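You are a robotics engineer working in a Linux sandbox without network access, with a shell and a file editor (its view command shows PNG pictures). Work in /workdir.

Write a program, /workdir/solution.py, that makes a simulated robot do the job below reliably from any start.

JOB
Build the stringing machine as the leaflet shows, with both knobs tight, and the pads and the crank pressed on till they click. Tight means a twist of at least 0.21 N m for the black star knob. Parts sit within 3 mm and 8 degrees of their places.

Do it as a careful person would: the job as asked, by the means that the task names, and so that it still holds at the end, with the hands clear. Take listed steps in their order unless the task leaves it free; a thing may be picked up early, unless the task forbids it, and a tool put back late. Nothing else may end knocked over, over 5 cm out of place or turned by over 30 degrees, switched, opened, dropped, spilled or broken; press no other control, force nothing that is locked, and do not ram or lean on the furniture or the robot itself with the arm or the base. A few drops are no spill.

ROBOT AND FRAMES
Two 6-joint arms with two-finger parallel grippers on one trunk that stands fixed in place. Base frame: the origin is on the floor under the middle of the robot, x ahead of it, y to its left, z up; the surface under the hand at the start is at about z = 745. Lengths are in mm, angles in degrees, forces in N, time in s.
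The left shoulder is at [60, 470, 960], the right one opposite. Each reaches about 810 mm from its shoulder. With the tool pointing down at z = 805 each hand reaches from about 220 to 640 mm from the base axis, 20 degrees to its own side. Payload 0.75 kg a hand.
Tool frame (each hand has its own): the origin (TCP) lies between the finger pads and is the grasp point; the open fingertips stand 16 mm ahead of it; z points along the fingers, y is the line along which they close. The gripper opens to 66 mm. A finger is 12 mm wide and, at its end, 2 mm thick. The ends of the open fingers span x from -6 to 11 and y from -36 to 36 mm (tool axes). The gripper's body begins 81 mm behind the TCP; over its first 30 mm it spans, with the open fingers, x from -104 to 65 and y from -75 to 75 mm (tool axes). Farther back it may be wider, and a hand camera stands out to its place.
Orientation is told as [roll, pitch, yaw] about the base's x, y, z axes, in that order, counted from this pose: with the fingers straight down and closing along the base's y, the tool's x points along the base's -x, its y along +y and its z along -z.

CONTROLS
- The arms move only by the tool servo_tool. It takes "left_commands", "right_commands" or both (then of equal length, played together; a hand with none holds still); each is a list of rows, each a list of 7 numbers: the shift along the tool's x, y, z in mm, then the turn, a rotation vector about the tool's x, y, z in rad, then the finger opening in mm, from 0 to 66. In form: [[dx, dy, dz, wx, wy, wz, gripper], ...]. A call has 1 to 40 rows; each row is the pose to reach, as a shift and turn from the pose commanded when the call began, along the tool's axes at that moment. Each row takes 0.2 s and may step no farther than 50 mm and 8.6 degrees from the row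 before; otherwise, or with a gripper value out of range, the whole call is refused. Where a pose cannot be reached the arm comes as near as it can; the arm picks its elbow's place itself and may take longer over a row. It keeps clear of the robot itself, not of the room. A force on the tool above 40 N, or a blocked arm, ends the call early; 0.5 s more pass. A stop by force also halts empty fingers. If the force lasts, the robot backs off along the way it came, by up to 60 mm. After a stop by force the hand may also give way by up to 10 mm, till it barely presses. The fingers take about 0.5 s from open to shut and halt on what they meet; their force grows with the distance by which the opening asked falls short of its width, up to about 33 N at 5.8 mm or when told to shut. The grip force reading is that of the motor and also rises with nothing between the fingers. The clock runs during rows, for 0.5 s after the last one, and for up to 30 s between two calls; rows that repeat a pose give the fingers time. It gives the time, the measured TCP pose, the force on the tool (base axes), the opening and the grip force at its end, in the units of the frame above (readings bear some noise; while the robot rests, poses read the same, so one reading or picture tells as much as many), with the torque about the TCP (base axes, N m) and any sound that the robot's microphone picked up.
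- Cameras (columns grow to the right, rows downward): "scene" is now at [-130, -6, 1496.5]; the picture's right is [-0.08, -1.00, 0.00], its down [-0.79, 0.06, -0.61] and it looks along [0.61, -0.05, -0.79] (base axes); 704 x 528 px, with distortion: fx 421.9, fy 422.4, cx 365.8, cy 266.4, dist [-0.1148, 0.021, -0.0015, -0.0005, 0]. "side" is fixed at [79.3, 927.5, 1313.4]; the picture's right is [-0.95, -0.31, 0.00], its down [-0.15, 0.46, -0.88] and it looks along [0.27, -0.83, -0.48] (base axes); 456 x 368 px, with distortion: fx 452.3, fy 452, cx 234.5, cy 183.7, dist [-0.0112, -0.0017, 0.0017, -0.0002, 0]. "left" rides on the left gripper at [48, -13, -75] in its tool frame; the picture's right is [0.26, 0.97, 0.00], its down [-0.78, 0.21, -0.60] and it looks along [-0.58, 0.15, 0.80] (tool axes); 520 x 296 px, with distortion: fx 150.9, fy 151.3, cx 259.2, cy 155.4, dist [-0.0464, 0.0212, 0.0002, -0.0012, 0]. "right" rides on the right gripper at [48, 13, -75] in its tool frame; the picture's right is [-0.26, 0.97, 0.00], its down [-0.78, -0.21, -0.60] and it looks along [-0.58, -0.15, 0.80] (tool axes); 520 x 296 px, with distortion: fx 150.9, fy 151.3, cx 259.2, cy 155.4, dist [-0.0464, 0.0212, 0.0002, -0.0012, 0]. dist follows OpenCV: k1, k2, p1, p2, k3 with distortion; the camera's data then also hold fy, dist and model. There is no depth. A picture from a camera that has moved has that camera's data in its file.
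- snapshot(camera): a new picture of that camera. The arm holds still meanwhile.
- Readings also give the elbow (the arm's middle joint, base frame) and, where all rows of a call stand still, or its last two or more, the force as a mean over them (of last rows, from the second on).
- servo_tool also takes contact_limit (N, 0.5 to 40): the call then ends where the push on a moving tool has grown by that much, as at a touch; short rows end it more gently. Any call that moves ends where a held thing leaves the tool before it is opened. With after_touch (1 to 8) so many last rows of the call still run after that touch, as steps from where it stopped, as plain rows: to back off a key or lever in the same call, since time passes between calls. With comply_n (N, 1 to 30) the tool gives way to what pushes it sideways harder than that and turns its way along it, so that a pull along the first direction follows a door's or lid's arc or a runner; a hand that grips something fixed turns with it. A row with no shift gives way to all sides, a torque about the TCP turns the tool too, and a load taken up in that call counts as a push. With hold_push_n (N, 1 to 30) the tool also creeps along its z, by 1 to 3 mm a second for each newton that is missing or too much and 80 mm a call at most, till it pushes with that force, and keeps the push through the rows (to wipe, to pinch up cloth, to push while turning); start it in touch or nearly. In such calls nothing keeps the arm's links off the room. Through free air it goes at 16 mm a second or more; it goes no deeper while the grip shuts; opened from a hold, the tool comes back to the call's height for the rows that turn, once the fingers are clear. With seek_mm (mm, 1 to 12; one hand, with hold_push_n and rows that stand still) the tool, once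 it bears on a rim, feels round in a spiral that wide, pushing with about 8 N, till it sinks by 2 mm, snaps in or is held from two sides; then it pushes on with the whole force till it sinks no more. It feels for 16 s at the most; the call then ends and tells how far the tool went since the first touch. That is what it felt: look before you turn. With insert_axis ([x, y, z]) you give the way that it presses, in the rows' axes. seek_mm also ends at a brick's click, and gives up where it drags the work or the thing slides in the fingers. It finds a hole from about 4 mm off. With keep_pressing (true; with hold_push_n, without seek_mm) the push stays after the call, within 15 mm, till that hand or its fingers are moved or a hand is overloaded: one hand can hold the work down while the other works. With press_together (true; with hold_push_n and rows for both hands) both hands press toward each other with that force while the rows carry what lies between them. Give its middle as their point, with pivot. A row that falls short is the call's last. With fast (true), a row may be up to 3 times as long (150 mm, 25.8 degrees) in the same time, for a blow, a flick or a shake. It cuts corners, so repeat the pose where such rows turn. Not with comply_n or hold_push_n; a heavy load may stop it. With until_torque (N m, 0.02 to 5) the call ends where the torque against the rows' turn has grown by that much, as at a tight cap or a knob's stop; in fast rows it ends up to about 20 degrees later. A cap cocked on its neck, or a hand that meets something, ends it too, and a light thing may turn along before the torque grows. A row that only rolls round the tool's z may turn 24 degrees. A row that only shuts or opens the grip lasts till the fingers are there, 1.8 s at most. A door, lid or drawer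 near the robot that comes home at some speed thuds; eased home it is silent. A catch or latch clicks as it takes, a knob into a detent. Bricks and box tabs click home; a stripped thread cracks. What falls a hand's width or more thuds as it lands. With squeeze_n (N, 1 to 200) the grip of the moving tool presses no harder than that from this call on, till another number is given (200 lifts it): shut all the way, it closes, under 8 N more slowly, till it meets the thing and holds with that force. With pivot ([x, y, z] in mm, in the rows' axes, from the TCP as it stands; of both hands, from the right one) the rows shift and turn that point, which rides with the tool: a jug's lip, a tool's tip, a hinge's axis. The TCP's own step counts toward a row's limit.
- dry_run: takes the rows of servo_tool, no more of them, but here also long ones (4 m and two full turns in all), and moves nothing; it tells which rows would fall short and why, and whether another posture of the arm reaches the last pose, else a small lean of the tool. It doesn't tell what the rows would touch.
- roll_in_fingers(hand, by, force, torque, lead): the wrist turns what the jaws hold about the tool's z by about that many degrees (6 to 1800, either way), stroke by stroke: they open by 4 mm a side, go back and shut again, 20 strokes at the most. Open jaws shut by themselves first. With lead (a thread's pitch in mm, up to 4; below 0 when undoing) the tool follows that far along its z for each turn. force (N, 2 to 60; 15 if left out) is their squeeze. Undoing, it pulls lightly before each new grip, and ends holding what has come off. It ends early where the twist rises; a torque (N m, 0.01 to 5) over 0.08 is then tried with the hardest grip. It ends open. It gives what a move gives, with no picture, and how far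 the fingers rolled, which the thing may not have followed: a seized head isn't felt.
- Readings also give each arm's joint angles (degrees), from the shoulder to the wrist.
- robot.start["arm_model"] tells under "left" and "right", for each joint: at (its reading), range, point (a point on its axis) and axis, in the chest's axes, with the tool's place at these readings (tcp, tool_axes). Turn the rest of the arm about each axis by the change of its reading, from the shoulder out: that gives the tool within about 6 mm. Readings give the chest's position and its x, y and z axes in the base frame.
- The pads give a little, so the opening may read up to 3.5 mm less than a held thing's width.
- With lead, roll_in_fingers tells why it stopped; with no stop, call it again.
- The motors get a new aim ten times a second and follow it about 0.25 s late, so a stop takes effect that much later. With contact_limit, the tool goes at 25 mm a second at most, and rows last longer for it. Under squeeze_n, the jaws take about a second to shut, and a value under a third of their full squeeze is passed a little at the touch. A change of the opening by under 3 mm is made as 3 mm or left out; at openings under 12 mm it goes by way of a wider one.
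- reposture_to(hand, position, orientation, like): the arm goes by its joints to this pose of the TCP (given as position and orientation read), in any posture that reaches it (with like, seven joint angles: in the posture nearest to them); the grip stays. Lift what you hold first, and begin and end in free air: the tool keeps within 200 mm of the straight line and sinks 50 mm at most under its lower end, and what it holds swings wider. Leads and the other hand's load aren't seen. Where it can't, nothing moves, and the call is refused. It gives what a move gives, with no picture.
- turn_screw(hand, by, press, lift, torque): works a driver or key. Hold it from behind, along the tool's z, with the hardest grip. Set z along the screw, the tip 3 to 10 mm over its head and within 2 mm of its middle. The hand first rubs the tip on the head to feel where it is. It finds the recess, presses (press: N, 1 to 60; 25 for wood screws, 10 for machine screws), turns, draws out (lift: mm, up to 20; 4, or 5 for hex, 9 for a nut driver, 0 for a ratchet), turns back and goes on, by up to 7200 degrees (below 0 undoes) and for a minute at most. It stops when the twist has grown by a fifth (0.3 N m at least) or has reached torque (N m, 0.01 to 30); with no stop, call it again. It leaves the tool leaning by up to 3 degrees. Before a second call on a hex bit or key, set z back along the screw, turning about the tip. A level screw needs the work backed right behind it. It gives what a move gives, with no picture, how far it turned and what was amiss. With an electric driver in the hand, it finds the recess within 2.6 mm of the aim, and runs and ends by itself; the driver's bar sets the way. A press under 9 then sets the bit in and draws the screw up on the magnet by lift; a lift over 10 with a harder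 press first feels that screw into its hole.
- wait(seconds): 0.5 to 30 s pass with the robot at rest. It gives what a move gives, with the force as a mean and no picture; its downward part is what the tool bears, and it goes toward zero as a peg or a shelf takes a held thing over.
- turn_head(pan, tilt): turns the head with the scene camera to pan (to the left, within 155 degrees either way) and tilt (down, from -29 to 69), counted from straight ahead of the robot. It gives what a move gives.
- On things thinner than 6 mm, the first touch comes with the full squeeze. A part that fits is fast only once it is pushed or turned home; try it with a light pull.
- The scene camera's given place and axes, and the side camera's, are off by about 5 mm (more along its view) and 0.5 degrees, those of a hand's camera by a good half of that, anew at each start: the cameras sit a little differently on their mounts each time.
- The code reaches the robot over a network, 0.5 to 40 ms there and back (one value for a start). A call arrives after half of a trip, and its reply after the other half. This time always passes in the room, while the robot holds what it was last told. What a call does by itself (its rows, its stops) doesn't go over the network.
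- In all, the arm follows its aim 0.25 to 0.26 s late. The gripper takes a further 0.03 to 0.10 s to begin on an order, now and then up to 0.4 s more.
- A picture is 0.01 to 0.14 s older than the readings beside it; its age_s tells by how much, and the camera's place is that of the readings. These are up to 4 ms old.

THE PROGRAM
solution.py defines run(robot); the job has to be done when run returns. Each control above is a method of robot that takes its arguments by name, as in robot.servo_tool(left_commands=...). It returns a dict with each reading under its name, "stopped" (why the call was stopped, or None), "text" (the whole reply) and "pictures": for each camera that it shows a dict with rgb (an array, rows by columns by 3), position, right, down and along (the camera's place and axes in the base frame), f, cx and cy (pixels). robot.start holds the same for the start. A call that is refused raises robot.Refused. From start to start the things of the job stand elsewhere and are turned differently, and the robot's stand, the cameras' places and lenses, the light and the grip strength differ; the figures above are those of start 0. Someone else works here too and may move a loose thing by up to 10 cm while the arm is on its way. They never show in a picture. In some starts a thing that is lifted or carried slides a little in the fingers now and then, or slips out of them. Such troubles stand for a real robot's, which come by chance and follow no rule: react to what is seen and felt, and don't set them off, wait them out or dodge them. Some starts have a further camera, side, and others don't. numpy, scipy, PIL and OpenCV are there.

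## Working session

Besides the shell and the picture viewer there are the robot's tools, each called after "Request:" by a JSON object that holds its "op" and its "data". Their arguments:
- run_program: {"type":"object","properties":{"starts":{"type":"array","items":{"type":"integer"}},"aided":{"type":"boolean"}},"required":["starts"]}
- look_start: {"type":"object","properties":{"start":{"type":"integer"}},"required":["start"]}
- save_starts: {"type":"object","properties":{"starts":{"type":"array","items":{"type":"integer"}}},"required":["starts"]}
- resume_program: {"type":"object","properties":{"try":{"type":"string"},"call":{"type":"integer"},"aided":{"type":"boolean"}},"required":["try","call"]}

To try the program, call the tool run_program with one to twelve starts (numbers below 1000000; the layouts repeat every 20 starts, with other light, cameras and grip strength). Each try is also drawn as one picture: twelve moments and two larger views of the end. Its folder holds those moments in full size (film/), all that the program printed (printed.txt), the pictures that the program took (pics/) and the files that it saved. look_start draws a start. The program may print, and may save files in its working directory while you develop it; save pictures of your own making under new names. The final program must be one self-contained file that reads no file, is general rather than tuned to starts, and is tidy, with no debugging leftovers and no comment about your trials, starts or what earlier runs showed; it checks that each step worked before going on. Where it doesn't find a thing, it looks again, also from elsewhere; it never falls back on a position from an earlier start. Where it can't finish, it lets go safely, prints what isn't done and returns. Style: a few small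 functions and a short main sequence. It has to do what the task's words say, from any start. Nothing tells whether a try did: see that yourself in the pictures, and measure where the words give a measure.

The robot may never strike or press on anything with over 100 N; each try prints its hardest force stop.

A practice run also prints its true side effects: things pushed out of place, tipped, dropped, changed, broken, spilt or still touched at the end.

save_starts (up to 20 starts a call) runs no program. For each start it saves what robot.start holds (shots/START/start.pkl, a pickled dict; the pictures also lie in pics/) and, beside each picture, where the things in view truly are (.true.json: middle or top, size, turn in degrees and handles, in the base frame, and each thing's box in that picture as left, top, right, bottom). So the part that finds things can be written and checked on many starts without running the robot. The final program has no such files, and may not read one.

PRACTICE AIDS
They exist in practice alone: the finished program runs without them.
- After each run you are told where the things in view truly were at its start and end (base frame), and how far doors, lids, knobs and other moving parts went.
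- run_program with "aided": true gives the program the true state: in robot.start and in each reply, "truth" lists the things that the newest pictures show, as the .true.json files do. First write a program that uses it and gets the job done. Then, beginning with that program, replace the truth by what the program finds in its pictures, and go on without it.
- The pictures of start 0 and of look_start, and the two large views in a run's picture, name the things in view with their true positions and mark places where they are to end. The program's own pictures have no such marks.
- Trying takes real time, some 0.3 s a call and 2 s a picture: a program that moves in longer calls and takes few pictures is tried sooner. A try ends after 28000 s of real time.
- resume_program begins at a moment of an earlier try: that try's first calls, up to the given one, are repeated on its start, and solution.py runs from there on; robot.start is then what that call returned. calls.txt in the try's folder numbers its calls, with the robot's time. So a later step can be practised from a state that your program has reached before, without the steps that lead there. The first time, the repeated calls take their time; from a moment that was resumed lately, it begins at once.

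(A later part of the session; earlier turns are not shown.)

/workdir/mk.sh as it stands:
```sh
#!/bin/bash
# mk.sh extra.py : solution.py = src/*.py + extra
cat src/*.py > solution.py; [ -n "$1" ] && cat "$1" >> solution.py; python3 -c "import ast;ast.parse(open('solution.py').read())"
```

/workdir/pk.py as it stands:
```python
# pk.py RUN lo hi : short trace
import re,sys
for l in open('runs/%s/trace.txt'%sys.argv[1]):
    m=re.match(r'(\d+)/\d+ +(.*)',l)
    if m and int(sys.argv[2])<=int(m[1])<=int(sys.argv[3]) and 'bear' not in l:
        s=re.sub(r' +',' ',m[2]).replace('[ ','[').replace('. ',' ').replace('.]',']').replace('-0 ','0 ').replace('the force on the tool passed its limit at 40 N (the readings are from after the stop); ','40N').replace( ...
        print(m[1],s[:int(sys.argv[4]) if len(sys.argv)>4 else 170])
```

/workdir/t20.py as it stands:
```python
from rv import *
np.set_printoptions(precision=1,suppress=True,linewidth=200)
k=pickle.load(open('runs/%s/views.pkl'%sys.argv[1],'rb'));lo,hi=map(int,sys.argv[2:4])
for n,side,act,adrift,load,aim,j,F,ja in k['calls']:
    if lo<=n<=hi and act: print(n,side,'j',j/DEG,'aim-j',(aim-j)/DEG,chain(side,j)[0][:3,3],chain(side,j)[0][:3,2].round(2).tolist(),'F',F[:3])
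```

Request:
{"op": "resume_program", "data": {"try": "042_start44", "call": 99, "aided": true}}

```text
start 44: the program ran to its end; ended at 423 s after 50 calls; force stops 0; side effects: none; picture: runs/047_start44/film.png
truly, at the start (base frame, mm): white bearing ring middle [370.0, 141.0, 757.0], turned -6.0 degrees; turntable bar middle [442.0, -166.0, 786.0], turned 75.0 degrees; yellow lock pin middle [500.0, 289.0, 775.0], turned 88.0 degrees; black tower middle [569.0, 318.0, 776.0], turned 107.0 degrees; support fork middle [656.0, 195.0, 765.0], turned 178.0 degrees; black tower middle [523.0, -568.0, 776.0], turned 86.0 degrees; support fork middle [683.0, -527.0, 765.0], turned -120.0 degrees; toothed wheel middle [427.0, -423.0, 759.0], turned 86.0 degrees; green string drum middle [522.0, -428.0, 771.0], turned 86.0 degrees; black star knob middle [458.0, 220.0, 765.0], turned 0.0 degrees; red side pad middle [383.0, 302.0, 764.0], turned 16.0 degrees; red side pad middle [415.0, 220.0, 764.0], turned 57.0 degrees; black star knob middle [484.0, -507.0, 765.0], turned 27.0 degrees; red side pad middle [387.0, -513.0, 764.0], turned -89.0 degrees; red side pad middle [391.0, -473.0, 764.0], turned -14.0 degrees; winding crank middle [440.0, -590.0, 762.0], turned 101.0 degrees
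truly, at the end (base frame, mm): white bearing ring middle [586.0, -75.0, 785.0], turned -68.0 degrees; turntable bar middle [585.0, -75.0, 832.0], turned 60.0 degrees; yellow lock pin middle [500.0, 289.0, 775.0], turned 88.0 degrees; black tower middle [569.0, 318.0, 776.0], turned 107.0 degrees; support fork middle [656.0, 195.0, 765.0], turned 178.0 degrees; black tower middle [523.0, -568.0, 776.0], turned 86.0 degrees; support fork middle [683.0, -527.0, 765.0], turned -120.0 degrees; toothed wheel middle [427.0, -423.0, 759.0], turned 86.0 degrees; green string drum middle [522.0, -428.0, 771.0], turned 86.0 degrees; black star knob middle [458.0, 220.0, 765.0], turned 0.0 degrees; red side pad middle [383.0, 302.0, 764.0], turned 16.0 degrees; red side pad middle [415.0, 220.0, 764.0], turned 57.0 degrees; black star knob middle [484.0, -507.0, 765.0], turned 27.0 degrees; red side pad middle [387.0, -513.0, 764.0], turned -89.0 degrees; red side pad middle [391.0, -473.0, 764.0], turned -14.0 degrees; winding crank middle [440.0, -590.0, 762.0], turned 101.0 degrees
149 not done: bar, pin, tower, tower, fork, fork, knob, knob, pad, pad, pad, pad, wheel, drum, crank
calls 149 robot 423 s real 61 s MB 132
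```

```bash
cd /workdir; python3 pk.py 047_start44 99 270 130 | grep -v "every row" | head -40; python3 t20.py 047_start44 108 200 | cut -c1-100 | awk 'NR%3==0'
```

```text
99 ===== bar
107 take bar right True merit 0.70 lean 29 open 66 gap 47.9 [449.8 -167.7 785.9]
116 peck [-0.1 0.3 -0.1]/0 T[0.8 -2.6 -1.1] y60 t1 bar 0.0 lean 29 set [0.3 0.4] end [2.2 2.9] lv 24 3.3
129 peck [0 0.4 -0.2]/0 T[1.5 -2.2 -0.2] y60 t2 bar 0.0 lean 30 set [0.5 -0.5] end [3 3.4] lv 27 -0.0
139 peck [0 0.5 -0.2]/0 T[0.9 -1.6 -0.3] y60 t3 bar 0.0 lean 30 set [0.9 -0.2] end [-0.2 4.6] lv 27 -7.6
140 lower True [0 0.8 0.4 0.3 -0.1 0.3] F[-3.1 -1.9 -0.8]
147 gauge bar 0.9 [-0.6 -0.7 0 0 0 -29.5] m 0.69 T[0.9 -2.8 0.3] y60 t0
149 PRINT not done: bar, pin, tower, tower, fork, fork, knob, knob, pad, pad, pad, pad, wheel, drum, crank
111 -1 j [ 31.6  49.8  56.7  22.5  46.9 -40.4] aim-j [ 0.  -1.1 -1.3  0.1 -0.2  0.2] [583.1 -83.  85
114 -1 j [ 31.1  51.7  54.1  22.6  48.1 -40.7] aim-j [ 0.3 -2.8 -1.4  0.1 -0.2  0.1] [589.2 -84.5 84
117 -1 j [ 31.3  52.   50.1  21.   51.3 -39.2] aim-j [ 0.2 -2.8 -2.4  0.3  0.2  0.6] [593.2 -79.8 86
121 -1 j [ 32.   52.   52.4  20.7  51.2 -38.2] aim-j [ 0.1 -2.8 -1.6  0.4  0.1 -0. ] [581.5 -79.9 85
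124 -1 j [ 31.8  51.9  52.5  20.9  51.  -38.4] aim-j [ 0.2 -2.8 -1.2  0.3 -0.1  0. ] [582.5 -80.7 85
127 -1 j [ 31.8  51.8  52.   20.5  51.7 -37.9] aim-j [ 0.2 -2.7 -1.3  0.7 -0.3 -0.5] [582.8 -81.  85
130 -1 j [ 31.9  51.1  51.   20.7  51.6 -38.5] aim-j [ 0.2 -2.6 -2.5  0.1  0.3  0.7] [587.2 -77.1 86
134 -1 j [ 30.9  51.1  53.1  21.1  51.7 -39.3] aim-j [ 0.2 -2.8 -0.9  0.8 -0.7 -0.5] [585.8 -90.2 85
137 -1 j [ 30.8  51.   53.7  21.8  50.9 -39.8] aim-j [ 0.3 -2.8 -0.9  0.5 -0.5 -0.2] [586.  -90.  85
140 -1 j [ 31.2  52.6  57.9  24.3  43.1 -43.3] aim-j [ 0.2 -1.4 -0.9  0.3 -0.3  0.1] [586.1 -85.8 82
143 -1 j [ 47.5  29.5  73.1 -24.9  53.3 -78.7] aim-j [ 0.3 -2.  -0.2 -0.3 -0.3 -0.3] [500.1 -90.3 95
148 -1 j [-29.5  -5.4 104.7  11.   77.7  21.2] aim-j [-0.2 -1.1 -0.3 -0.2  0.  -0.2] [ 373.1 -604.3 
```

```bash
cd /workdir; ./mk.sh dbg.py; rm -rf src_bak5; cp -r src src_bak5; df -h /workdir | tail -1; du -sh runs
```

```text
/dev/vda        252G  3.8G   78G   5% /
2.3G	runs
```

Request:
{"op": "run_program", "data": {"starts": [63,64,65,66,67,68,69,70,71,72], "aided": true}}

```text
start 63: the program ran to its end; ended at 2955 s after 1187 calls; force stops 0; side effects: none; picture: runs/048_start63/film.png
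truly, at the start (base frame, mm): white bearing ring middle [425.0, 370.0, 760.0], turned 93.0 degrees; turntable bar middle [320.0, 58.0, 786.0], turned -111.0 degrees; yellow lock pin middle [340.0, 396.0, 775.0], turned 66.0 degrees; black tower middle [391.0, 434.0, 776.0], turned 115.0 degrees; support fork middle [570.0, 453.0, 765.0], turned 15.0 degrees; black tower middle [446.0, -363.0, 776.0], turned 90.0 degrees; support fork middle [610.0, -361.0, 765.0], turned -131.0 degrees; toothed wheel middle [340.0, -252.0, 759.0], turned 41.0 degrees; green string drum middle [436.0, -224.0, 771.0], turned 90.0 degrees; black star knob middle [280.0, 476.0, 765.0], turned 12.0 degrees; red side pad middle [281.0, 354.0, 764.0], turned -11.0 degrees; red side pad middle [324.0, 467.0, 764.0], turned -7.0 degrees; black star knob middle [441.0, -295.0, 765.0], turned 90.0 degrees; red side pad middle [313.0, -335.0, 764.0], turned -158.0 degrees; red side pad middle [397.0, -413.0, 755.0], turned 85.0 degrees; winding crank middle [526.0, -230.0, 764.0], turned 25.0 degrees
truly, at the end (base frame, mm): white bearing ring middle [486.0, 125.0, 785.0], turned 78.0 degrees; turntable bar middle [487.0, 125.0, 832.0], turned -90.0 degrees; yellow lock pin middle [487.0, 66.0, 804.0], turned 102.0 degrees; black tower middle [487.0, 275.0, 827.0], turned 90.0 degrees; support fork middle [487.0, 266.0, 861.0], turned -90.0 degrees; black tower middle [487.0, -25.0, 827.0], turned 0.0 degrees; support fork middle [487.0, -16.0, 861.0], turned 90.0 degrees; toothed wheel middle [486.0, -111.0, 829.0], turned -78.0 degrees; green string drum middle [486.0, -112.0, 851.0], turned -136.0 degrees; black star knob middle [487.0, 275.0, 871.0], turned 1.0 degrees; red side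 pad middle [417.0, 233.0, 870.0], turned 31.0 degrees; red side pad middle [557.0, 232.0, 870.0], turned -40.0 degrees; black star knob middle [486.0, -25.0, 871.0], turned 3.0 degrees; red side pad middle [557.0, 18.0, 870.0], turned -37.0 degrees; red side pad middle [417.0, 17.0, 870.0], turned 65.0 degrees; winding crank middle [486.0, -136.0, 889.0], turned -90.0 degrees
359 trying again: the knob is no longer where it was
1187 the stringing machine is built
calls 1187 robot 2955 s real 2258 s MB 463

start 64: the program ran to its end; ended at 3144 s after 1240 calls; force stops 0; side effects: none; picture: runs/048_start64/film.png
truly, at the start (base frame, mm): white bearing ring middle [370.0, 141.0, 757.0], turned -6.0 degrees; turntable bar middle [442.0, -166.0, 786.0], turned 75.0 degrees; yellow lock pin middle [500.0, 289.0, 775.0], turned 88.0 degrees; black tower middle [569.0, 318.0, 776.0], turned 107.0 degrees; support fork middle [656.0, 195.0, 765.0], turned 178.0 degrees; black tower middle [523.0, -568.0, 776.0], turned 86.0 degrees; support fork middle [683.0, -527.0, 765.0], turned -120.0 degrees; toothed wheel middle [427.0, -423.0, 759.0], turned 86.0 degrees; green string drum middle [522.0, -428.0, 771.0], turned 86.0 degrees; black star knob middle [458.0, 220.0, 765.0], turned 0.0 degrees; red side pad middle [383.0, 302.0, 764.0], turned 16.0 degrees; red side pad middle [415.0, 220.0, 764.0], turned 57.0 degrees; black star knob middle [484.0, -507.0, 765.0], turned 27.0 degrees; red side pad middle [387.0, -513.0, 764.0], turned -89.0 degrees; red side pad middle [391.0, -473.0, 764.0], turned -14.0 degrees; winding crank middle [440.0, -590.0, 762.0], turned 101.0 degrees
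truly, at the end (base frame, mm): white bearing ring middle [587.0, -75.0, 785.0], turned -77.0 degrees; turntable bar middle [587.0, -74.0, 832.0], turned 90.0 degrees; yellow lock pin middle [587.0, -135.0, 804.0], turned 164.0 degrees; black tower middle [587.0, 75.0, 827.0], turned -180.0 degrees; support fork middle [587.0, 66.0, 861.0], turned -90.0 degrees; black tower middle [588.0, -225.0, 827.0], turned 90.0 degrees; support fork middle [588.0, -216.0, 861.0], turned 90.0 degrees; toothed wheel middle [586.0, -311.0, 829.0], turned 106.0 degrees; green string drum middle [586.0, -311.0, 851.0], turned 97.0 degrees; black star knob middle [586.0, 76.0, 871.0], turned 63.0 degrees; red side pad middle [657.0, 33.0, 870.0], turned 108.0 degrees; red side pad middle [517.0, 33.0, 870.0], turned 135.0 degrees; black star knob middle [588.0, -224.0, 871.0], turned 65.0 degrees; red side pad middle [518.0, -183.0, 870.0], turned -6.0 degrees; red side pad middle [658.0, -183.0, 870.0], turned -135.0 degrees; winding crank middle [586.0, -336.0, 889.0], turned -90.0 degrees
1240 the stringing machine is built
calls 1240 robot 3144 s real 2111 s MB 455

start 65: the program ran to its end; ended at 3399 s after 1404 calls; force stops 1, the hardest at 41 N; side effects: none; picture: runs/048_start65/film.png
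truly, at the start (base frame, mm): white bearing ring middle [425.0, 144.0, 760.0], turned -97.0 degrees; turntable bar middle [279.0, -162.0, 786.0], turned -77.0 degrees; yellow lock pin middle [298.0, 225.0, 775.0], turned 64.0 degrees; black tower middle [380.0, 343.0, 773.0], turned 95.0 degrees; support fork middle [567.0, 290.0, 765.0], turned 79.0 degrees; black tower middle [399.0, -560.0, 776.0], turned 86.0 degrees; support fork middle [526.0, -590.0, 765.0], turned 121.0 degrees; toothed wheel middle [291.0, -420.0, 759.0], turned -58.0 degrees; green string drum middle [399.0, -420.0, 771.0], turned 86.0 degrees; black star knob middle [254.0, 135.0, 765.0], turned -110.0 degrees; red side pad middle [313.0, 139.0, 764.0], turned 57.0 degrees; red side pad middle [352.0, 235.0, 764.0], turned 111.0 degrees; black star knob middle [399.0, -491.0, 765.0], turned 86.0 degrees; red side pad middle [238.0, -577.0, 764.0], turned 117.0 degrees; red side pad middle [240.0, -508.0, 764.0], turned 176.0 degrees; winding crank middle [331.0, -583.0, 764.0], turned -20.0 degrees
truly, at the end (base frame, mm): white bearing ring middle [437.0, -75.0, 785.0], turned -76.0 degrees; turntable bar middle [437.0, -74.0, 832.0], turned -90.0 degrees; yellow lock pin middle [436.0, -135.0, 804.0], turned -75.0 degrees; black tower middle [438.0, 76.0, 827.0], turned -91.0 degrees; support fork middle [438.0, 66.0, 861.0], turned -90.0 degrees; black tower middle [436.0, -224.0, 827.0], turned 88.0 degrees; support fork middle [436.0, -216.0, 861.0], turned 88.0 degrees; toothed wheel middle [436.0, -312.0, 829.0], turned -45.0 degrees; green string drum middle [436.0, -312.0, 851.0], turned 103.0 degrees; black star knob middle [438.0, 76.0, 871.0], turned -67.0 degrees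; red side pad middle [368.0, 33.0, 870.0], turned -16.0 degrees; red side pad middle [508.0, 33.0, 870.0], turned -117.0 degrees; black star knob middle [436.0, -224.0, 871.0], turned 65.0 degrees; red side pad middle [367.0, -181.0, 870.0], turned -19.0 degrees; red side pad middle [507.0, -185.0, 870.0], turned 145.0 degrees; winding crank middle [436.0, -336.0, 888.0], turned -90.0 degrees
76 trying again: the ring is no longer where it was
231 trying again: the tower slipped out of the right hand
1076 trying again: the fingers closed to 0 mm on the crank
1404 not done: crank
calls 1404 robot 3399 s real 2521 s MB 428

start 66: the program ran to its end; ended at 4568 s after 2436 calls; force stops 13, the hardest at 40 N; side effects: none; picture: runs/048_start66/film.png
truly, at the start (base frame, mm): white bearing ring middle [294.0, 328.0, 759.0], turned -114.0 degrees; turntable bar middle [289.0, 34.0, 786.0], turned -87.0 degrees; yellow lock pin middle [391.0, 220.0, 766.0], turned -124.0 degrees; black tower middle [459.0, 419.0, 776.0], turned -94.0 degrees; support fork middle [587.0, 309.0, 765.0], turned 18.0 degrees; black tower middle [384.0, -423.0, 776.0], turned 11.0 degrees; support fork middle [576.0, -409.0, 765.0], turned 75.0 degrees; toothed wheel middle [347.0, -321.0, 759.0], turned 88.0 degrees; green string drum middle [442.0, -324.0, 771.0], turned 88.0 degrees; black star knob middle [425.0, 336.0, 765.0], turned 14.0 degrees; red side pad middle [296.0, 442.0, 754.0], turned -172.0 degrees; red side pad middle [326.0, 235.0, 764.0], turned 128.0 degrees; black star knob middle [453.0, -382.0, 765.0], turned -147.0 degrees; red side pad middle [305.0, -388.0, 764.0], turned 75.0 degrees; red side pad middle [252.0, -470.0,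 754.0], turned -95.0 degrees; winding crank middle [314.0, -484.0, 761.0], turned -94.0 degrees
truly, at the end (base frame, mm): white bearing ring middle [482.0, 28.0, 785.0], turned 31.0 degrees; turntable bar middle [298.0, 32.0, 786.0], turned -85.0 degrees; yellow lock pin middle [391.0, 220.0, 766.0], turned -124.0 degrees; black tower middle [459.0, 420.0, 776.0], turned -94.0 degrees; support fork middle [587.0, 309.0, 765.0], turned 18.0 degrees; black tower middle [384.0, -423.0, 776.0], turned 11.0 degrees; support fork middle [576.0, -409.0, 765.0], turned 75.0 degrees; toothed wheel middle [347.0, -321.0, 759.0], turned 88.0 degrees; green string drum middle [442.0, -324.0, 771.0], turned 88.0 degrees; black star knob middle [425.0, 336.0, 765.0], turned 15.0 degrees; red side pad middle [296.0, 442.0, 754.0], turned -172.0 degrees; red side pad middle [326.0, 235.0, 764.0], turned 128.0 degrees; black star knob middle [453.0, -382.0, 765.0], turned -147.0 degrees; red side pad middle [305.0, -388.0, 764.0], turned 75.0 degrees; red side pad middle [252.0, -470.0, 754.0], turned -95.0 degrees; winding crank middle [314.0, -484.0, 761.0], turned -94.0 degrees
72 trying again: the ring is no longer where it was
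111 trying again: the left arm was stopped on its way
113 trying again: the left arm was stopped on its way
115 trying again: the left arm was stopped on its way
117 trying again: the left arm was stopped on its way
119 trying again: the left arm was stopped on its way
121 trying again: the left arm was stopped on its way
266 trying again: the ring doesn't go down
281 trying again: the ring is no longer where it was
459 trying again: the ring doesn't go down
520 trying again: the ring doesn't go down
794 trying again: the ring doesn't go on
962 trying again: the ring doesn't go on
1253 trying again: the bar doesn't go on
1420 trying again: the bar doesn't go on
1596 trying again: the bar doesn't go on
1597 trying again: the left arm was stopped on its way
1761 trying again: the bar doesn't go on
1928 trying again: the bar doesn't go on
1929 trying again: the left arm was stopped on its way
2095 trying again: the bar doesn't go on
2260 trying again: the bar doesn't go on
2261 trying again: the left arm was stopped on its way
2420 trying again: the bar doesn't go on
2421 trying again: the left arm was stopped on its way
2423 trying again: the left arm was stopped on its way
2425 trying again: the left arm was stopped on its way
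2436 not done: bar, pin, tower, tower, fork, fork, knob, knob, pad, pad, pad, pad, wheel, drum, crank
calls 2436 robot 4568 s real 2436 s MB 453

start 67: the program ran to its end; ended at 3322 s after 1563 calls; force stops 0; side effects: none; picture: runs/048_start67/film.png
truly, at the start (base frame, mm): white bearing ring middle [439.0, 310.0, 760.0], turned 90.0 degrees; turntable bar middle [330.0, -8.0, 786.0], turned 95.0 degrees; yellow lock pin middle [410.0, 391.0, 775.0], turned -59.0 degrees; black tower middle [404.0, 490.0, 773.0], turned -44.0 degrees; support fork middle [565.0, 354.0, 765.0], turned -87.0 degrees; black tower middle [325.0, -393.0, 776.0], turned 176.0 degrees; support fork middle [588.0, -346.0, 765.0], turned 105.0 degrees; toothed wheel middle [337.0, -264.0, 759.0], turned 91.0 degrees; green string drum middle [432.0, -263.0, 771.0], turned 91.0 degrees; black star knob middle [286.0, 388.0, 765.0], turned 131.0 degrees; red side pad middle [377.0, 351.0, 764.0], turned 18.0 degrees; red side pad middle [346.0, 421.0, 764.0], turned 87.0 degrees; black star knob middle [458.0, -426.0, 765.0], turned -153.0 degrees; red side pad middle [253.0, -330.0, 754.0], turned -98.0 degrees; red side pad middle [249.0, -307.0, 754.0], turned 94.0 degrees; winding crank middle [392.0, -342.0, 764.0], turned -162.0 degrees
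truly, at the end (base frame, mm): white bearing ring middle [486.0, 75.0, 785.0], turned -77.0 degrees; turntable bar middle [487.0, 76.0, 832.0], turned 90.0 degrees; yellow lock pin middle [487.0, 15.0, 804.0], turned 62.0 degrees; black tower middle [486.0, 226.0, 827.0], turned 0.0 degrees; support fork middle [486.0, 216.0, 861.0], turned -90.0 degrees; black tower middle [487.0, -74.0, 827.0], turned 90.0 degrees; support fork middle [487.0, -65.0, 861.0], turned 90.0 degrees; toothed wheel middle [486.0, -162.0, 829.0], turned 80.0 degrees; green string drum middle [486.0, -161.0, 851.0], turned 91.0 degrees; black star knob middle [486.0, 226.0, 871.0], turned 124.0 degrees; red side pad middle [416.0, 183.0, 870.0], turned -75.0 degrees; red side pad middle [556.0, 183.0, 870.0], turned 160.0 degrees; black star knob middle [487.0, -74.0, 871.0], turned 178.0 degrees; red side pad middle [557.0, -32.0, 870.0], turned 91.0 degrees; red side pad middle [417.0, -32.0, 870.0], turned -46.0 degrees; winding crank middle [486.0, -187.0, 889.0], turned -90.0 degrees
639 trying again: the fingers didn't get down to the pad
1109 trying again: the pad doesn't go on
1563 the stringing machine is built
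calls 1563 robot 3322 s real 2445 s MB 453

start 68: the program ran to its end; ended at 1028 s after 502 calls; force stops 0; side effects: none; picture: runs/048_start68/film.png
truly, at the start (base frame, mm): white bearing ring middle [240.0, 342.0, 760.0], turned 173.0 degrees; turntable bar middle [268.0, -10.0, 786.0], turned -89.0 degrees; yellow lock pin middle [355.0, 286.0, 766.0], turned -125.0 degrees; black tower middle [389.0, 466.0, 776.0], turned 3.0 degrees; support fork middle [609.0, 403.0, 760.0], turned 149.0 degrees; black tower middle [390.0, -398.0, 776.0], turned 89.0 degrees; support fork middle [521.0, -298.0, 765.0], turned 94.0 degrees; toothed wheel middle [287.0, -257.0, 759.0], turned 89.0 degrees; green string drum middle [382.0, -259.0, 771.0], turned 89.0 degrees; black star knob middle [224.0, 427.0, 756.0], turned -140.0 degrees; red side pad middle [371.0, 382.0, 764.0], turned -158.0 degrees; red side pad middle [338.0, 382.0, 764.0], turned -97.0 degrees; black star knob middle [386.0, -330.0, 765.0], turned 89.0 degrees; red side pad middle [229.0, -280.0, 764.0], turned -165.0 degrees; red side pad middle [206.0, -429.0, 754.0], turned 114.0 degrees; winding crank middle [324.0, -326.0, 764.0], turned 9.0 degrees
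truly, at the end (base frame, mm): white bearing ring middle [437.0, 75.0, 785.0], turned -129.0 degrees; turntable bar middle [436.0, 74.0, 832.0], turned -90.0 degrees; yellow lock pin middle [355.0, 286.0, 766.0], turned -125.0 degrees; black tower middle [388.0, 466.0, 776.0], turned 3.0 degrees; support fork middle [609.0, 403.0, 760.0], turned 149.0 degrees; black tower middle [390.0, -398.0, 776.0], turned 89.0 degrees; support fork middle [521.0, -298.0, 765.0], turned 94.0 degrees; toothed wheel middle [287.0, -257.0, 759.0], turned 89.0 degrees; green string drum middle [382.0, -259.0, 771.0], turned 89.0 degrees; black star knob middle [224.0, 427.0, 756.0], turned -140.0 degrees; red side pad middle [371.0, 382.0, 764.0], turned -158.0 degrees; red side pad middle [338.0, 381.0, 764.0], turned -97.0 degrees; black star knob middle [386.0, -330.0, 765.0], turned 89.0 degrees; red side pad middle [229.0, -280.0, 764.0], turned -165.0 degrees; red side pad middle [206.0, -429.0, 754.0], turned 114.0 degrees; winding crank middle [324.0, -326.0, 764.0], turned 9.0 degrees
502 not done: bar, pin, tower, tower, fork, fork, knob, knob, pad, pad, pad, pad, wheel, drum, crank
calls 502 robot 1028 s real 633 s MB 423

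start 69: the program ran to its end; ended at 2623 s after 971 calls; force stops 1, the hardest at 40 N; side effects: none; picture: runs/048_start69/film.png
truly, at the start (base frame, mm): white bearing ring middle [460.0, 416.0, 760.0], turned 72.0 degrees; turntable bar middle [345.0, 8.0, 786.0], turned -96.0 degrees; yellow lock pin middle [414.0, 268.0, 755.0], turned 7.0 degrees; black tower middle [297.0, 464.0, 776.0], turned 99.0 degrees; support fork middle [613.0, 380.0, 765.0], turned 51.0 degrees; black tower middle [461.0, -403.0, 776.0], turned 15.0 degrees; support fork middle [569.0, -302.0, 765.0], turned -178.0 degrees; toothed wheel middle [369.0, -296.0, 759.0], turned -176.0 degrees; green string drum middle [436.0, -274.0, 771.0], turned 90.0 degrees; black star knob middle [295.0, 403.0, 765.0], turned 168.0 degrees; red side pad middle [380.0, 362.0, 764.0], turned -152.0 degrees; red side pad middle [457.0, 344.0, 764.0], turned 139.0 degrees; black star knob middle [441.0, -345.0, 765.0], turned 90.0 degrees; red side pad middle [287.0, -315.0, 764.0], turned -37.0 degrees; red side pad middle [347.0, -466.0, 755.0], turned 92.0 degrees; winding crank middle [374.0, -379.0, 774.0], turned -90.0 degrees
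truly, at the end (base frame, mm): white bearing ring middle [487.0, 75.0, 785.0], turned 29.0 degrees; turntable bar middle [487.0, 75.0, 832.0], turned -90.0 degrees; yellow lock pin middle [486.0, 15.0, 804.0], turned -105.0 degrees; black tower middle [488.0, 225.0, 827.0], turned 180.0 degrees; support fork middle [488.0, 216.0, 861.0], turned -90.0 degrees; black tower middle [486.0, -76.0, 827.0], turned -91.0 degrees; support fork middle [486.0, -67.0, 861.0], turned 90.0 degrees; toothed wheel middle [486.0, -161.0, 829.0], turned -172.0 degrees; green string drum middle [486.0, -161.0, 851.0], turned 106.0 degrees; black star knob middle [488.0, 225.0, 871.0], turned 119.0 degrees; red side pad middle [558.0, 182.0, 870.0], turned -105.0 degrees; red side pad middle [418.0, 182.0, 870.0], turned 154.0 degrees; black star knob middle [486.0, -75.0, 871.0], turned 62.0 degrees; red side pad middle [557.0, -34.0, 870.0], turned -88.0 degrees; red side pad middle [417.0, -33.0, 870.0], turned 75.0 degrees; winding crank middle [486.0, -187.0, 889.0], turned -90.0 degrees
179 trying again: the tower doesn't go down
971 the stringing machine is built
calls 971 robot 2623 s real 1923 s MB 451

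start 70: the program ran to its end; ended at 3415 s after 1420 calls; force stops 0; side effects: none; picture: runs/048_start70/film.png
truly, at the start (base frame, mm): white bearing ring middle [349.0, 379.0, 759.0], turned 9.0 degrees; turntable bar middle [256.0, -141.0, 786.0], turned -83.0 degrees; yellow lock pin middle [241.0, 287.0, 775.0], turned 155.0 degrees; black tower middle [417.0, 366.0, 776.0], turned -172.0 degrees; support fork middle [574.0, 233.0, 764.0], turned 95.0 degrees; black tower middle [400.0, -518.0, 776.0], turned 92.0 degrees; support fork middle [558.0, -487.0, 765.0], turned -100.0 degrees; toothed wheel middle [290.0, -384.0, 759.0], turned 92.0 degrees; green string drum middle [385.0, -380.0, 771.0], turned 92.0 degrees; black star knob middle [257.0, 340.0, 765.0], turned 179.0 degrees; red side pad middle [301.0, 152.0, 754.0], turned 2.0 degrees; red side pad middle [313.0, 293.0, 764.0], turned 111.0 degrees; black star knob middle [393.0, -451.0, 765.0], turned 92.0 degrees; red side pad middle [236.0, -385.0, 764.0], turned 34.0 degrees; red side pad middle [257.0, -544.0, 764.0], turned -135.0 degrees; winding crank middle [336.0, -495.0, 764.0], turned 84.0 degrees
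truly, at the end (base frame, mm): white bearing ring middle [436.0, -25.0, 785.0], turned 154.0 degrees; turntable bar middle [436.0, -24.0, 832.0], turned -89.0 degrees; yellow lock pin middle [437.0, -85.0, 804.0], turned -69.0 degrees; black tower middle [434.0, 126.0, 827.0], turned -179.0 degrees; support fork middle [436.0, 85.0, 804.0], turned 90.0 degrees; black tower middle [438.0, -174.0, 828.0], turned 2.0 degrees; support fork middle [558.0, -487.0, 765.0], turned -100.0 degrees; toothed wheel middle [290.0, -384.0, 759.0], turned 92.0 degrees; green string drum middle [385.0, -380.0, 771.0], turned 92.0 degrees; black star knob middle [257.0, 340.0, 765.0], turned 179.0 degrees; red side pad middle [301.0, 152.0, 754.0], turned 2.0 degrees; red side pad middle [313.0, 293.0, 764.0], turned 111.0 degrees; black star knob middle [393.0, -451.0, 765.0], turned 92.0 degrees; red side pad middle [236.0, -385.0, 764.0], turned 34.0 degrees; red side pad middle [257.0, -544.0, 764.0], turned -135.0 degrees; winding crank middle [336.0, -495.0, 764.0], turned 84.0 degrees
274 trying again: the fork slipped out of the left hand
379 trying again: no fork could be taken
488 trying again: no fork could be taken
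573 trying again: no fork could be taken
660 trying again: no fork could be taken
745 trying again: no fork could be taken
827 trying again: no fork could be taken
914 trying again: no fork could be taken
997 trying again: no fork could be taken
1079 trying again: no fork could be taken
1161 trying again: no fork could be taken
1243 trying again: no fork could be taken
1328 trying again: no fork could be taken
1418 trying again: no fork could be taken
1420 not done: fork, fork, knob, knob, pad, pad, pad, pad, wheel, drum, crank
calls 1420 robot 3415 s real 1694 s MB 429

start 71: the program ran to its end; ended at 4292 s after 1698 calls; force stops 0; side effects: none; picture: runs/048_start71/film.png
truly, at the start (base frame, mm): white bearing ring middle [485.0, 331.0, 760.0], turned 151.0 degrees; turntable bar middle [381.0, 66.0, 786.0], turned -105.0 degrees; yellow lock pin middle [375.0, 353.0, 775.0], turned 135.0 degrees; black tower middle [448.0, 415.0, 776.0], turned -3.0 degrees; support fork middle [673.0, 414.0, 765.0], turned 120.0 degrees; black tower middle [491.0, -428.0, 776.0], turned 86.0 degrees; support fork middle [653.0, -374.0, 765.0], turned 64.0 degrees; toothed wheel middle [407.0, -308.0, 759.0], turned 84.0 degrees; green string drum middle [490.0, -289.0, 771.0], turned 86.0 degrees; black star knob middle [391.0, 274.0, 757.0], turned -92.0 degrees; red side pad middle [516.0, 426.0, 764.0], turned -162.0 degrees; red side pad middle [334.0, 443.0, 764.0], turned -30.0 degrees; black star knob middle [490.0, -360.0, 765.0], turned 86.0 degrees; red side pad middle [356.0, -421.0, 764.0], turned 86.0 degrees; red side pad middle [310.0, -279.0, 754.0], turned 83.0 degrees; winding crank middle [421.0, -390.0, 774.0], turned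 -94.0 degrees
truly, at the end (base frame, mm): white bearing ring middle [536.0, 76.0, 785.0], turned -109.0 degrees; turntable bar middle [537.0, 75.0, 832.0], turned -90.0 degrees; yellow lock pin middle [537.0, 15.0, 804.0], turned -106.0 degrees; black tower middle [536.0, 225.0, 827.0], turned 1.0 degrees; support fork middle [536.0, 216.0, 861.0], turned -90.0 degrees; black tower middle [537.0, -74.0, 827.0], turned -90.0 degrees; support fork middle [537.0, -66.0, 861.0], turned 90.0 degrees; toothed wheel middle [536.0, -162.0, 829.0], turned -134.0 degrees; green string drum middle [536.0, -161.0, 851.0], turned 100.0 degrees; black star knob middle [536.0, 225.0, 871.0], turned -119.0 degrees; red side pad middle [466.0, 182.0, 870.0], turned 177.0 degrees; red side pad middle [606.0, 183.0, 870.0], turned 17.0 degrees; black star knob middle [537.0, -75.0, 871.0], turned -1.0 degrees; red side pad middle [467.0, -33.0, 870.0], turned 53.0 degrees; red side pad middle [607.0, -32.0, 870.0], turned -29.0 degrees; winding crank middle [536.0, -186.0, 889.0], turned -90.0 degrees
224 trying again: the bar doesn't go on
412 trying again: the bar doesn't go down
644 trying again: the pin doesn't go on
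859 trying again: the fork slipped out of the left hand
1698 the stringing machine is built
calls 1698 robot 4292 s real 2725 s MB 460

start 72: the program ran to its end; ended at 2798 s after 951 calls; force stops 0; side effects: none; picture: runs/048_start72/film.png
truly, at the start (base frame, mm): white bearing ring middle [402.0, 203.0, 760.0], turned -149.0 degrees; turntable bar middle [314.0, -144.0, 786.0], turned -85.0 degrees; yellow lock pin middle [487.0, 234.0, 775.0], turned 81.0 degrees; black tower middle [398.0, 395.0, 772.0], turned -83.0 degrees; support fork middle [648.0, 294.0, 761.0], turned 61.0 degrees; black tower middle [446.0, -513.0, 776.0], turned 90.0 degrees; support fork middle [598.0, -522.0, 765.0], turned -25.0 degrees; toothed wheel middle [341.0, -374.0, 759.0], turned 90.0 degrees; green string drum middle [436.0, -374.0, 771.0], turned 90.0 degrees; black star knob middle [288.0, 192.0, 765.0], turned -78.0 degrees; red side pad middle [325.0, 252.0, 764.0], turned 121.0 degrees; red side pad middle [300.0, 344.0, 764.0], turned -127.0 degrees; black star knob middle [466.0, -447.0, 765.0], turned 60.0 degrees; red side pad middle [302.0, -566.0, 755.0], turned -140.0 degrees; red side pad middle [390.0, -323.0, 755.0], turned -82.0 degrees; winding crank middle [328.0, -468.0, 764.0], turned 35.0 degrees
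truly, at the end (base frame, mm): white bearing ring middle [486.0, -24.0, 785.0], turned -11.0 degrees; turntable bar middle [486.0, -24.0, 832.0], turned 90.0 degrees; yellow lock pin middle [486.0, -85.0, 804.0], turned 90.0 degrees; black tower middle [487.0, 125.0, 827.0], turned 180.0 degrees; support fork middle [487.0, 116.0, 861.0], turned -90.0 degrees; black tower middle [486.0, -174.0, 827.0], turned 0.0 degrees; support fork middle [486.0, -165.0, 861.0], turned 90.0 degrees; toothed wheel middle [486.0, -261.0, 829.0], turned 108.0 degrees; green string drum middle [486.0, -262.0, 851.0], turned 105.0 degrees; black star knob middle [486.0, 126.0, 871.0], turned 65.0 degrees; red side pad middle [417.0, 83.0, 870.0], turned -132.0 degrees; red side pad middle [557.0, 84.0, 870.0], turned 110.0 degrees; black star knob middle [486.0, -174.0, 871.0], turned 64.0 degrees; red side pad middle [416.0, -131.0, 870.0], turned -151.0 degrees; red side pad middle [556.0, -132.0, 870.0], turned 49.0 degrees; winding crank middle [486.0, -286.0, 889.0], turned -90.0 degrees
951 the stringing machine is built
calls 951 robot 2798 s real 1950 s MB 455
```

```bash
cd /workdir && wc -l src/*.py && cat src/l_build.py
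```

```text
   186 src/a_geom.py
   202 src/b_view.py
    59 src/c_kin.py
    62 src/d_shapes.py
   229 src/e_arm.py
   131 src/f_base.py
   186 src/g_world.py
    77 src/h_kinds.py
   206 src/h_search.py
   231 src/i_plan.py
    56 src/j_steps.py
   191 src/k_hands.py
   295 src/l_build.py
  2111 total


# ---------------------------------------------------------------- building

BY_THE_BEAM = Grips(BAR, grip_at((110, 0, 7), Y, 48, (4,), 0, BOTH))
BY_THE_TAIL = Grips(FORK, grip_at((-29, 0, 4.6), Y, 28, (4,)))
BY_A_PIN = Grips(FORK, (grip for x, y in FORK_PINS for grip in grip_at((x, y, 18), unit(Y * x - X * y), 7.4, (4,), 0, BOTH)))


def helping(world, step):
    """The arm that holds the bar down during a step, its pose for that if it has one, and its hand there."""
    side = step.side(world)
    arm = world.arms[int(side > 0)]
    tool = holding_pose(world, arm, step.seat(world)[:3, 3]) if side else None
    return arm, tool, [] if tool is None else hand_at(tool, 0)


def peck(arm, tool, above, level, firmly):
    """From a height above the tool pose, lowers the held part onto or past a level. Gives the height reached, or None."""
    if not arm.settle(shifted(tool, Z * above), 0.7 if firmly else 1.5):
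        return None
    arm.slide_to(shifted(tool, Z * (level - 7)), 0.15)
    if firmly and level - 3.5 <= arm.above(tool) < level + 0.5:
        arm.slide_to(shifted(tool, Z * (level - 11)), 0.15)
    return arm.above(tool)


def enter(world, arm, step, place):
    """Lowers the held part at its measured place, and then at spots round that, till it sinks past the first entry.

    A part that sinks but a little is first set down well aside, to feel the height of the tip.
    Gives the tool pose that has the part in its place.
    """
    top, touches = step.entries[0], []
    offsets = [spin(Z * (ring * 60 + turn) * DEG) @ X * (1.3 + 0.4 * ring) * (turn > 0) for ring in range(4) for turn in (0, 120, 240, 360)]
    for offset in [None] * (top < 15) + offsets:
        tool = hover(world, arm, place, top + 12)
        level = max(touches) - tool[2, 3] if touches else top - max((tool @ (arm.as_taken - arm.in_hand))[2, 3], 0)
        aim = shifted(tool, world.base.pose[:3, 0] * 6.5 if offset is None else offset)
        height = peck(arm, aim, max(level, top) + 8, level, offset is not None)
        if height is not None:
            if offset is not None and height < level - 3.5:
                return shifted(aim, Z * (level - top) * bool(touches))
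            touches.append(arm.tool()[2, 3])
            arm.slide_to(shifted(arm.tool(), Z * (top + 22 - height)), 0.25)
    raise Setback(f"the {step.kind.name} doesn't go on")


def lower(arm, tool, step):
    """Lowers the held part past the step's further entries, feeling for the way where it catches."""
    for entry in step.entries[1:]:
        if arm.above(tool) > entry - 3:
            arm.slide_to(shifted(tool, Z * (entry - 7)), 0.15)
        if arm.above(tool) > entry - 3:
            arm.seek(6)
            if arm.above(tool) > entry - 3:
                return False
            tool = pose(np.r_[arm.tool()[:2, 3], tool[2, 3]], tool[:3, :3])
    if not step.screws and arm.above(tool) > 2:
        arm.slide_to(shifted(tool, -Z), 0.18)
    return step.screws or arm.above(tool) < 8


def press(arm, limit):
    """Pushes down harder and harder till something clicks, and takes the push off again."""
    start = arm.aim
    while not arm.clicked and arm.reading("contact_force")[2] < limit and abs(arm.aim - start).max() < 8 * DEG:
        if not arm.bear_down(3):
            break
    arm.follow([arm.joints], 0.2)
    return arm.clicked


def mount(world, step):
    """Fetches a part and sets it in the step's place."""
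    helper, holding, beside = helping(world, step)
    side, seat, top = step.side(world), step.seat(world), step.entries[0]
    swings = range(-30, 31, 10) if step.kind.name == "bar" else (0,)
    arm, at = fetch(world, step.kind, side, lambda part: Station(world, part, seat, top + 22, False, side, beside, swings=swings),
                    lambda: hold_down(world, helper, holding))
    like, arm.clicked = inverse(seat) @ at, False
    for _ in range(3):
        tool = enter(world, arm, step, lambda: step.seat(world) @ like)
        if lower(arm, tool, step):
            break
        arm.slide_to(shifted(arm.tool(), Z * (top + 22 - arm.above(tool))), 0.25)
    else:
        raise Setback(f"the {step.kind.name} doesn't go down")
    step.fast = press(arm, 30) if step.clicks else not step.screws
    step.hold(world, let_go(world, arm, top + 22), flat(0, 0, 0, wrapped(yaw_of(like), 2 * np.pi / step.kind.turns)))
    let_up(world)


def gauge(world, step):
    """Looks at the step's place and gives the part's height over its seat; raises Setback if it isn't there."""
    part = step.part
    views = world.look_round(part)
    world.measure(views, [part])
    world.built.remove(part)
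    tries, turns = [], {"knob": (0, 20, 40), "bar": range(-36, 37, 3), "fork": range(-6, 7, 3)}.get(step.kind.name, (0,))
    for height, turn in itertools.product((0, 3.5, 7.5, *step.entries), turns):
        trial = Part(step.kind, step.seat(world) @ flat(0, 0, height, turn * DEG))
        trial.sure = sureness([0.7, 0.7, 3], [1, 1, max(step.play, 2)])
        fit(views, [trial], world.things(), (3, 2, 1.5), still=True)
        tries.append((merit(world, trial, views) - height / 400, trial.pose))
    share, seen = max(tries, key=lambda t: t[0])
    world.last_seen, found = part.middle(), inverse(step.seat(world)) @ seen
    if share < 0.25:
        if step.done:
            world.built.append(part)
        else:
            step.part = None
        raise Setback(f"the {step.kind.name} isn't seen in its place")
    step.hold(world, part, flat(0, 0, found[2, 3] * (found[2, 3] > SEATED), yaw_of(found)))
    world.measure(views)
    return found[2, 3]


def push_home(world, step):
    """Presses the part down with the shut fingertips."""
    part, side = step.part, step.side(world)
    helper, holding, beside = helping(world, step)
    spot = carry(part.pose, [8 * (step.kind.name == "crank"), 0, part.shape.hulls[0][:, 2].max()])
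    arm = helper.other if side else world.nearer_arm(spot)
    tool = poke_at(world, arm, spot, beside)[1]
    if tool is None:
        raise Setback(f"no hand can press the {step.kind.name}")
    hold_down(world, helper, holding)
    arm.clicked = False
    touch(world, arm, tool)
    step.fast |= press(arm, 35 if step.clicks else 16)
    arm.slide_to(drawn_back(arm.tool(), 35))
    let_up(world)


def tighten(arm, strokes, height):
    """Turns on in small steps from where the knob began to resist. Tells if the twist rose enough."""
    start, gap = strokes.angle(arm.tool()), arm.gap
    for angle in np.arange(start, start + strokes.SPARE, 1.5):
        step = arm.joints_to(strokes.tool(angle + 1.5, height)) - arm.joints_to(strokes.tool(angle, height))
        arm.send([arm.aim + step] * 2)
        twist = arm.reading("ft_torque")[2]
        if (twist > TIGHT and angle > start + 4) or (twist > 0.45 and arm.gap > gap + 1.2):
            return True
    return False


def screw_down(world, step, height):
    """Turns the knob down stroke by stroke till it is tight."""
    helper, holding, beside = helping(world, step)
    arm, knob = helper.other, step.part
    strokes = plan_strokes(world, arm, knob, step.seat(world), beside)
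    hold_down(world, helper, holding)
    arm.opening = strokes.OPENING
    world.travel(arm, arm.joints_to(strokes.tool(0, 45)))
    view = arm.look()
    world.measure([view])
    strokes.seat = shifted(strokes.seat, (view.guess @ inverse(view.pose) @ step.seat(world) - strokes.seat)[:3, 3])
    arm.slide_to(strokes.tool(0, height))
    for _ in range(int((height / PITCH + 2) * 360 / strokes.span)):
        arm.settle(strokes.tool(0, height), 1.5)
        arm.fingers_to(0)
        if not 22 < arm.gap < 35:
            raise Setback("the fingers missed the knob")
        turned = arm.send(arm.aims_for(arm.joints_to(strokes.arc(0, strokes.span, height - 1.5)[1:])), until_torque=0.25)
        step.fast = not turned and tighten(arm, strokes, height)
        angle = strokes.angle(arm.tool())
        height = max(height - PITCH * angle / 360, 0)
        arm.fingers_to(strokes.OPENING)
        if step.fast:
            break
        if arm.adrift:
            arm.jump_to(arm.joints)
        arm.follow(arm.joints_to(strokes.arc(angle, 0, height + 1)), 1.3)
    arm.slide_to(shifted(arm.tool(), Z * 35))
    let_up(world)


def free_hands(world):
    for arm in world.arms:
        if not (arm.held or arm.pressing) and world.room(hand_at(arm.tool(), arm.gap), world.boards, 15) < 15 or arm.tool()[2, 3] < 810:
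            arm.fingers_to(arm.opening if arm.held else min(max(arm.opening, arm.gap + 9), OPEN))
            arm.slide_to(backed_off(arm.tool(), 45))
    let_up(world)
    for arm in world.arms:
        if arm.held:
            put_aside(world, arm)


def withdraw(world):
    if world.base:
        free_hands(world)
    for arm in world.arms:
        world.park(arm)
    return True


def persist(world, action, *arguments, tries=14):
    """Repeats an action, recovering from each setback, till it tells that it has worked."""
    troubled = False
    for _ in range(tries):
        try:
            if troubled:
                free_hands(world)
                search_for_missing(world)
            troubled = False
            if action(world, *arguments):
                return True
        except (Setback, world.robot.Refused) as trouble:
            print(f"trying again: {trouble}")
            troubled = True
    return False


def prepare(world, step):
    """Straightens the part that the step will lock, or looks where the clamped fork has its pins."""
    if step.kind.name == "pin":
        persist(world, straighten, step.locks, 0.5, [step.locks], BY_THE_BEAM, tries=4)
    elif step.kind.name == "knob":
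        persist(world, straighten, step.locks, 1.3, [step.locks], BY_A_PIN, tries=3)
    elif step.kind.name == "pad":
        step.on.play = 0.7
        gauge(world, step.on)


def advance(world, step):
    """Does what a step still needs. True once the part is seen in its place and is fast."""
    if step.part is None:
        prepare(world, step)
        mount(world, step)
    height = gauge(world, step)
    if step.fast and height < SEATED:
        return True
    if step.screws and height < 11:
        screw_down(world, step, height)
    elif step.kind.name in ("pin", "pad", "crank") and height < step.entries[0] - 3:
        push_home(world, step)
    else:
        step.take_back(world)
    return False


def straighten(world, step, within, handles, grips):
    """Takes the play out of a part's heading by closing the fingers round one of the handles, which turn with it."""
    gauge(world, step)
    askew = yaw_of(inverse(step.seat(world)) @ step.part.pose)
    if abs(askew) < within * DEG:
        return True
    error = step.part.pose @ flat(0, 0, 0, -askew) @ inverse(step.part.pose)
    stations = [Station(world, handle.part, handle.part.pose, 40, True, grips=grips) for handle in handles]
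    station = min(stations, key=lambda station: station.costs.min())
    index = station.best()
    arm, tool, width = world.arms[index[0]], station.tools[index[1:]], grips.widths[0]
    arm.opening = width + 18
    world.travel(arm, arm.joints_to(shifted(tool, Z * 40)))
    view = arm.look()
    world.measure([view])
    as_read = view.guess @ inverse(view.pose)
    arm.slide_to(as_read @ tool, 0.25)
    arm.slide_to(as_read @ error @ tool, 0.1)
    arm.settle(as_read @ error @ tool, 0.7)
    for opening in (width + 8, width + 4, width, width + 18):
        arm.fingers_to(opening)
    arm.slide_to(shifted(arm.tool(), Z * 40))
    return False


def survey(world):
    views = world.get_bearings()
    world.last_seen = world.base.pose[:3, 3]
    search(world, table_spots(world), views, FLOORS[:2])
    search_for_missing(world)


def build(world, steps):
    for step in steps:
        step.done = persist(world, advance, step)
        if not step.done:
            return
    pin, forks = steps[2], [step for step in steps if step.kind.name == "fork"]
    persist(world, straighten, pin.locks, 0.5, forks, BY_THE_TAIL, tries=3)
    pin.done = False
    pin.done = persist(world, advance, pin)


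def run(robot):
    world, steps = World(robot), leaflet()
    try:
        survey(world)
        build(world, steps)
    except (Setback, robot.Refused) as trouble:
        print(f"giving up: {trouble}")
    persist(world, withdraw, tries=3)
    undone = [step.kind.name for step in steps if not step.done]
    print(f"not done: {', '.join(undone)}" if undone else "the stringing machine is built")
```

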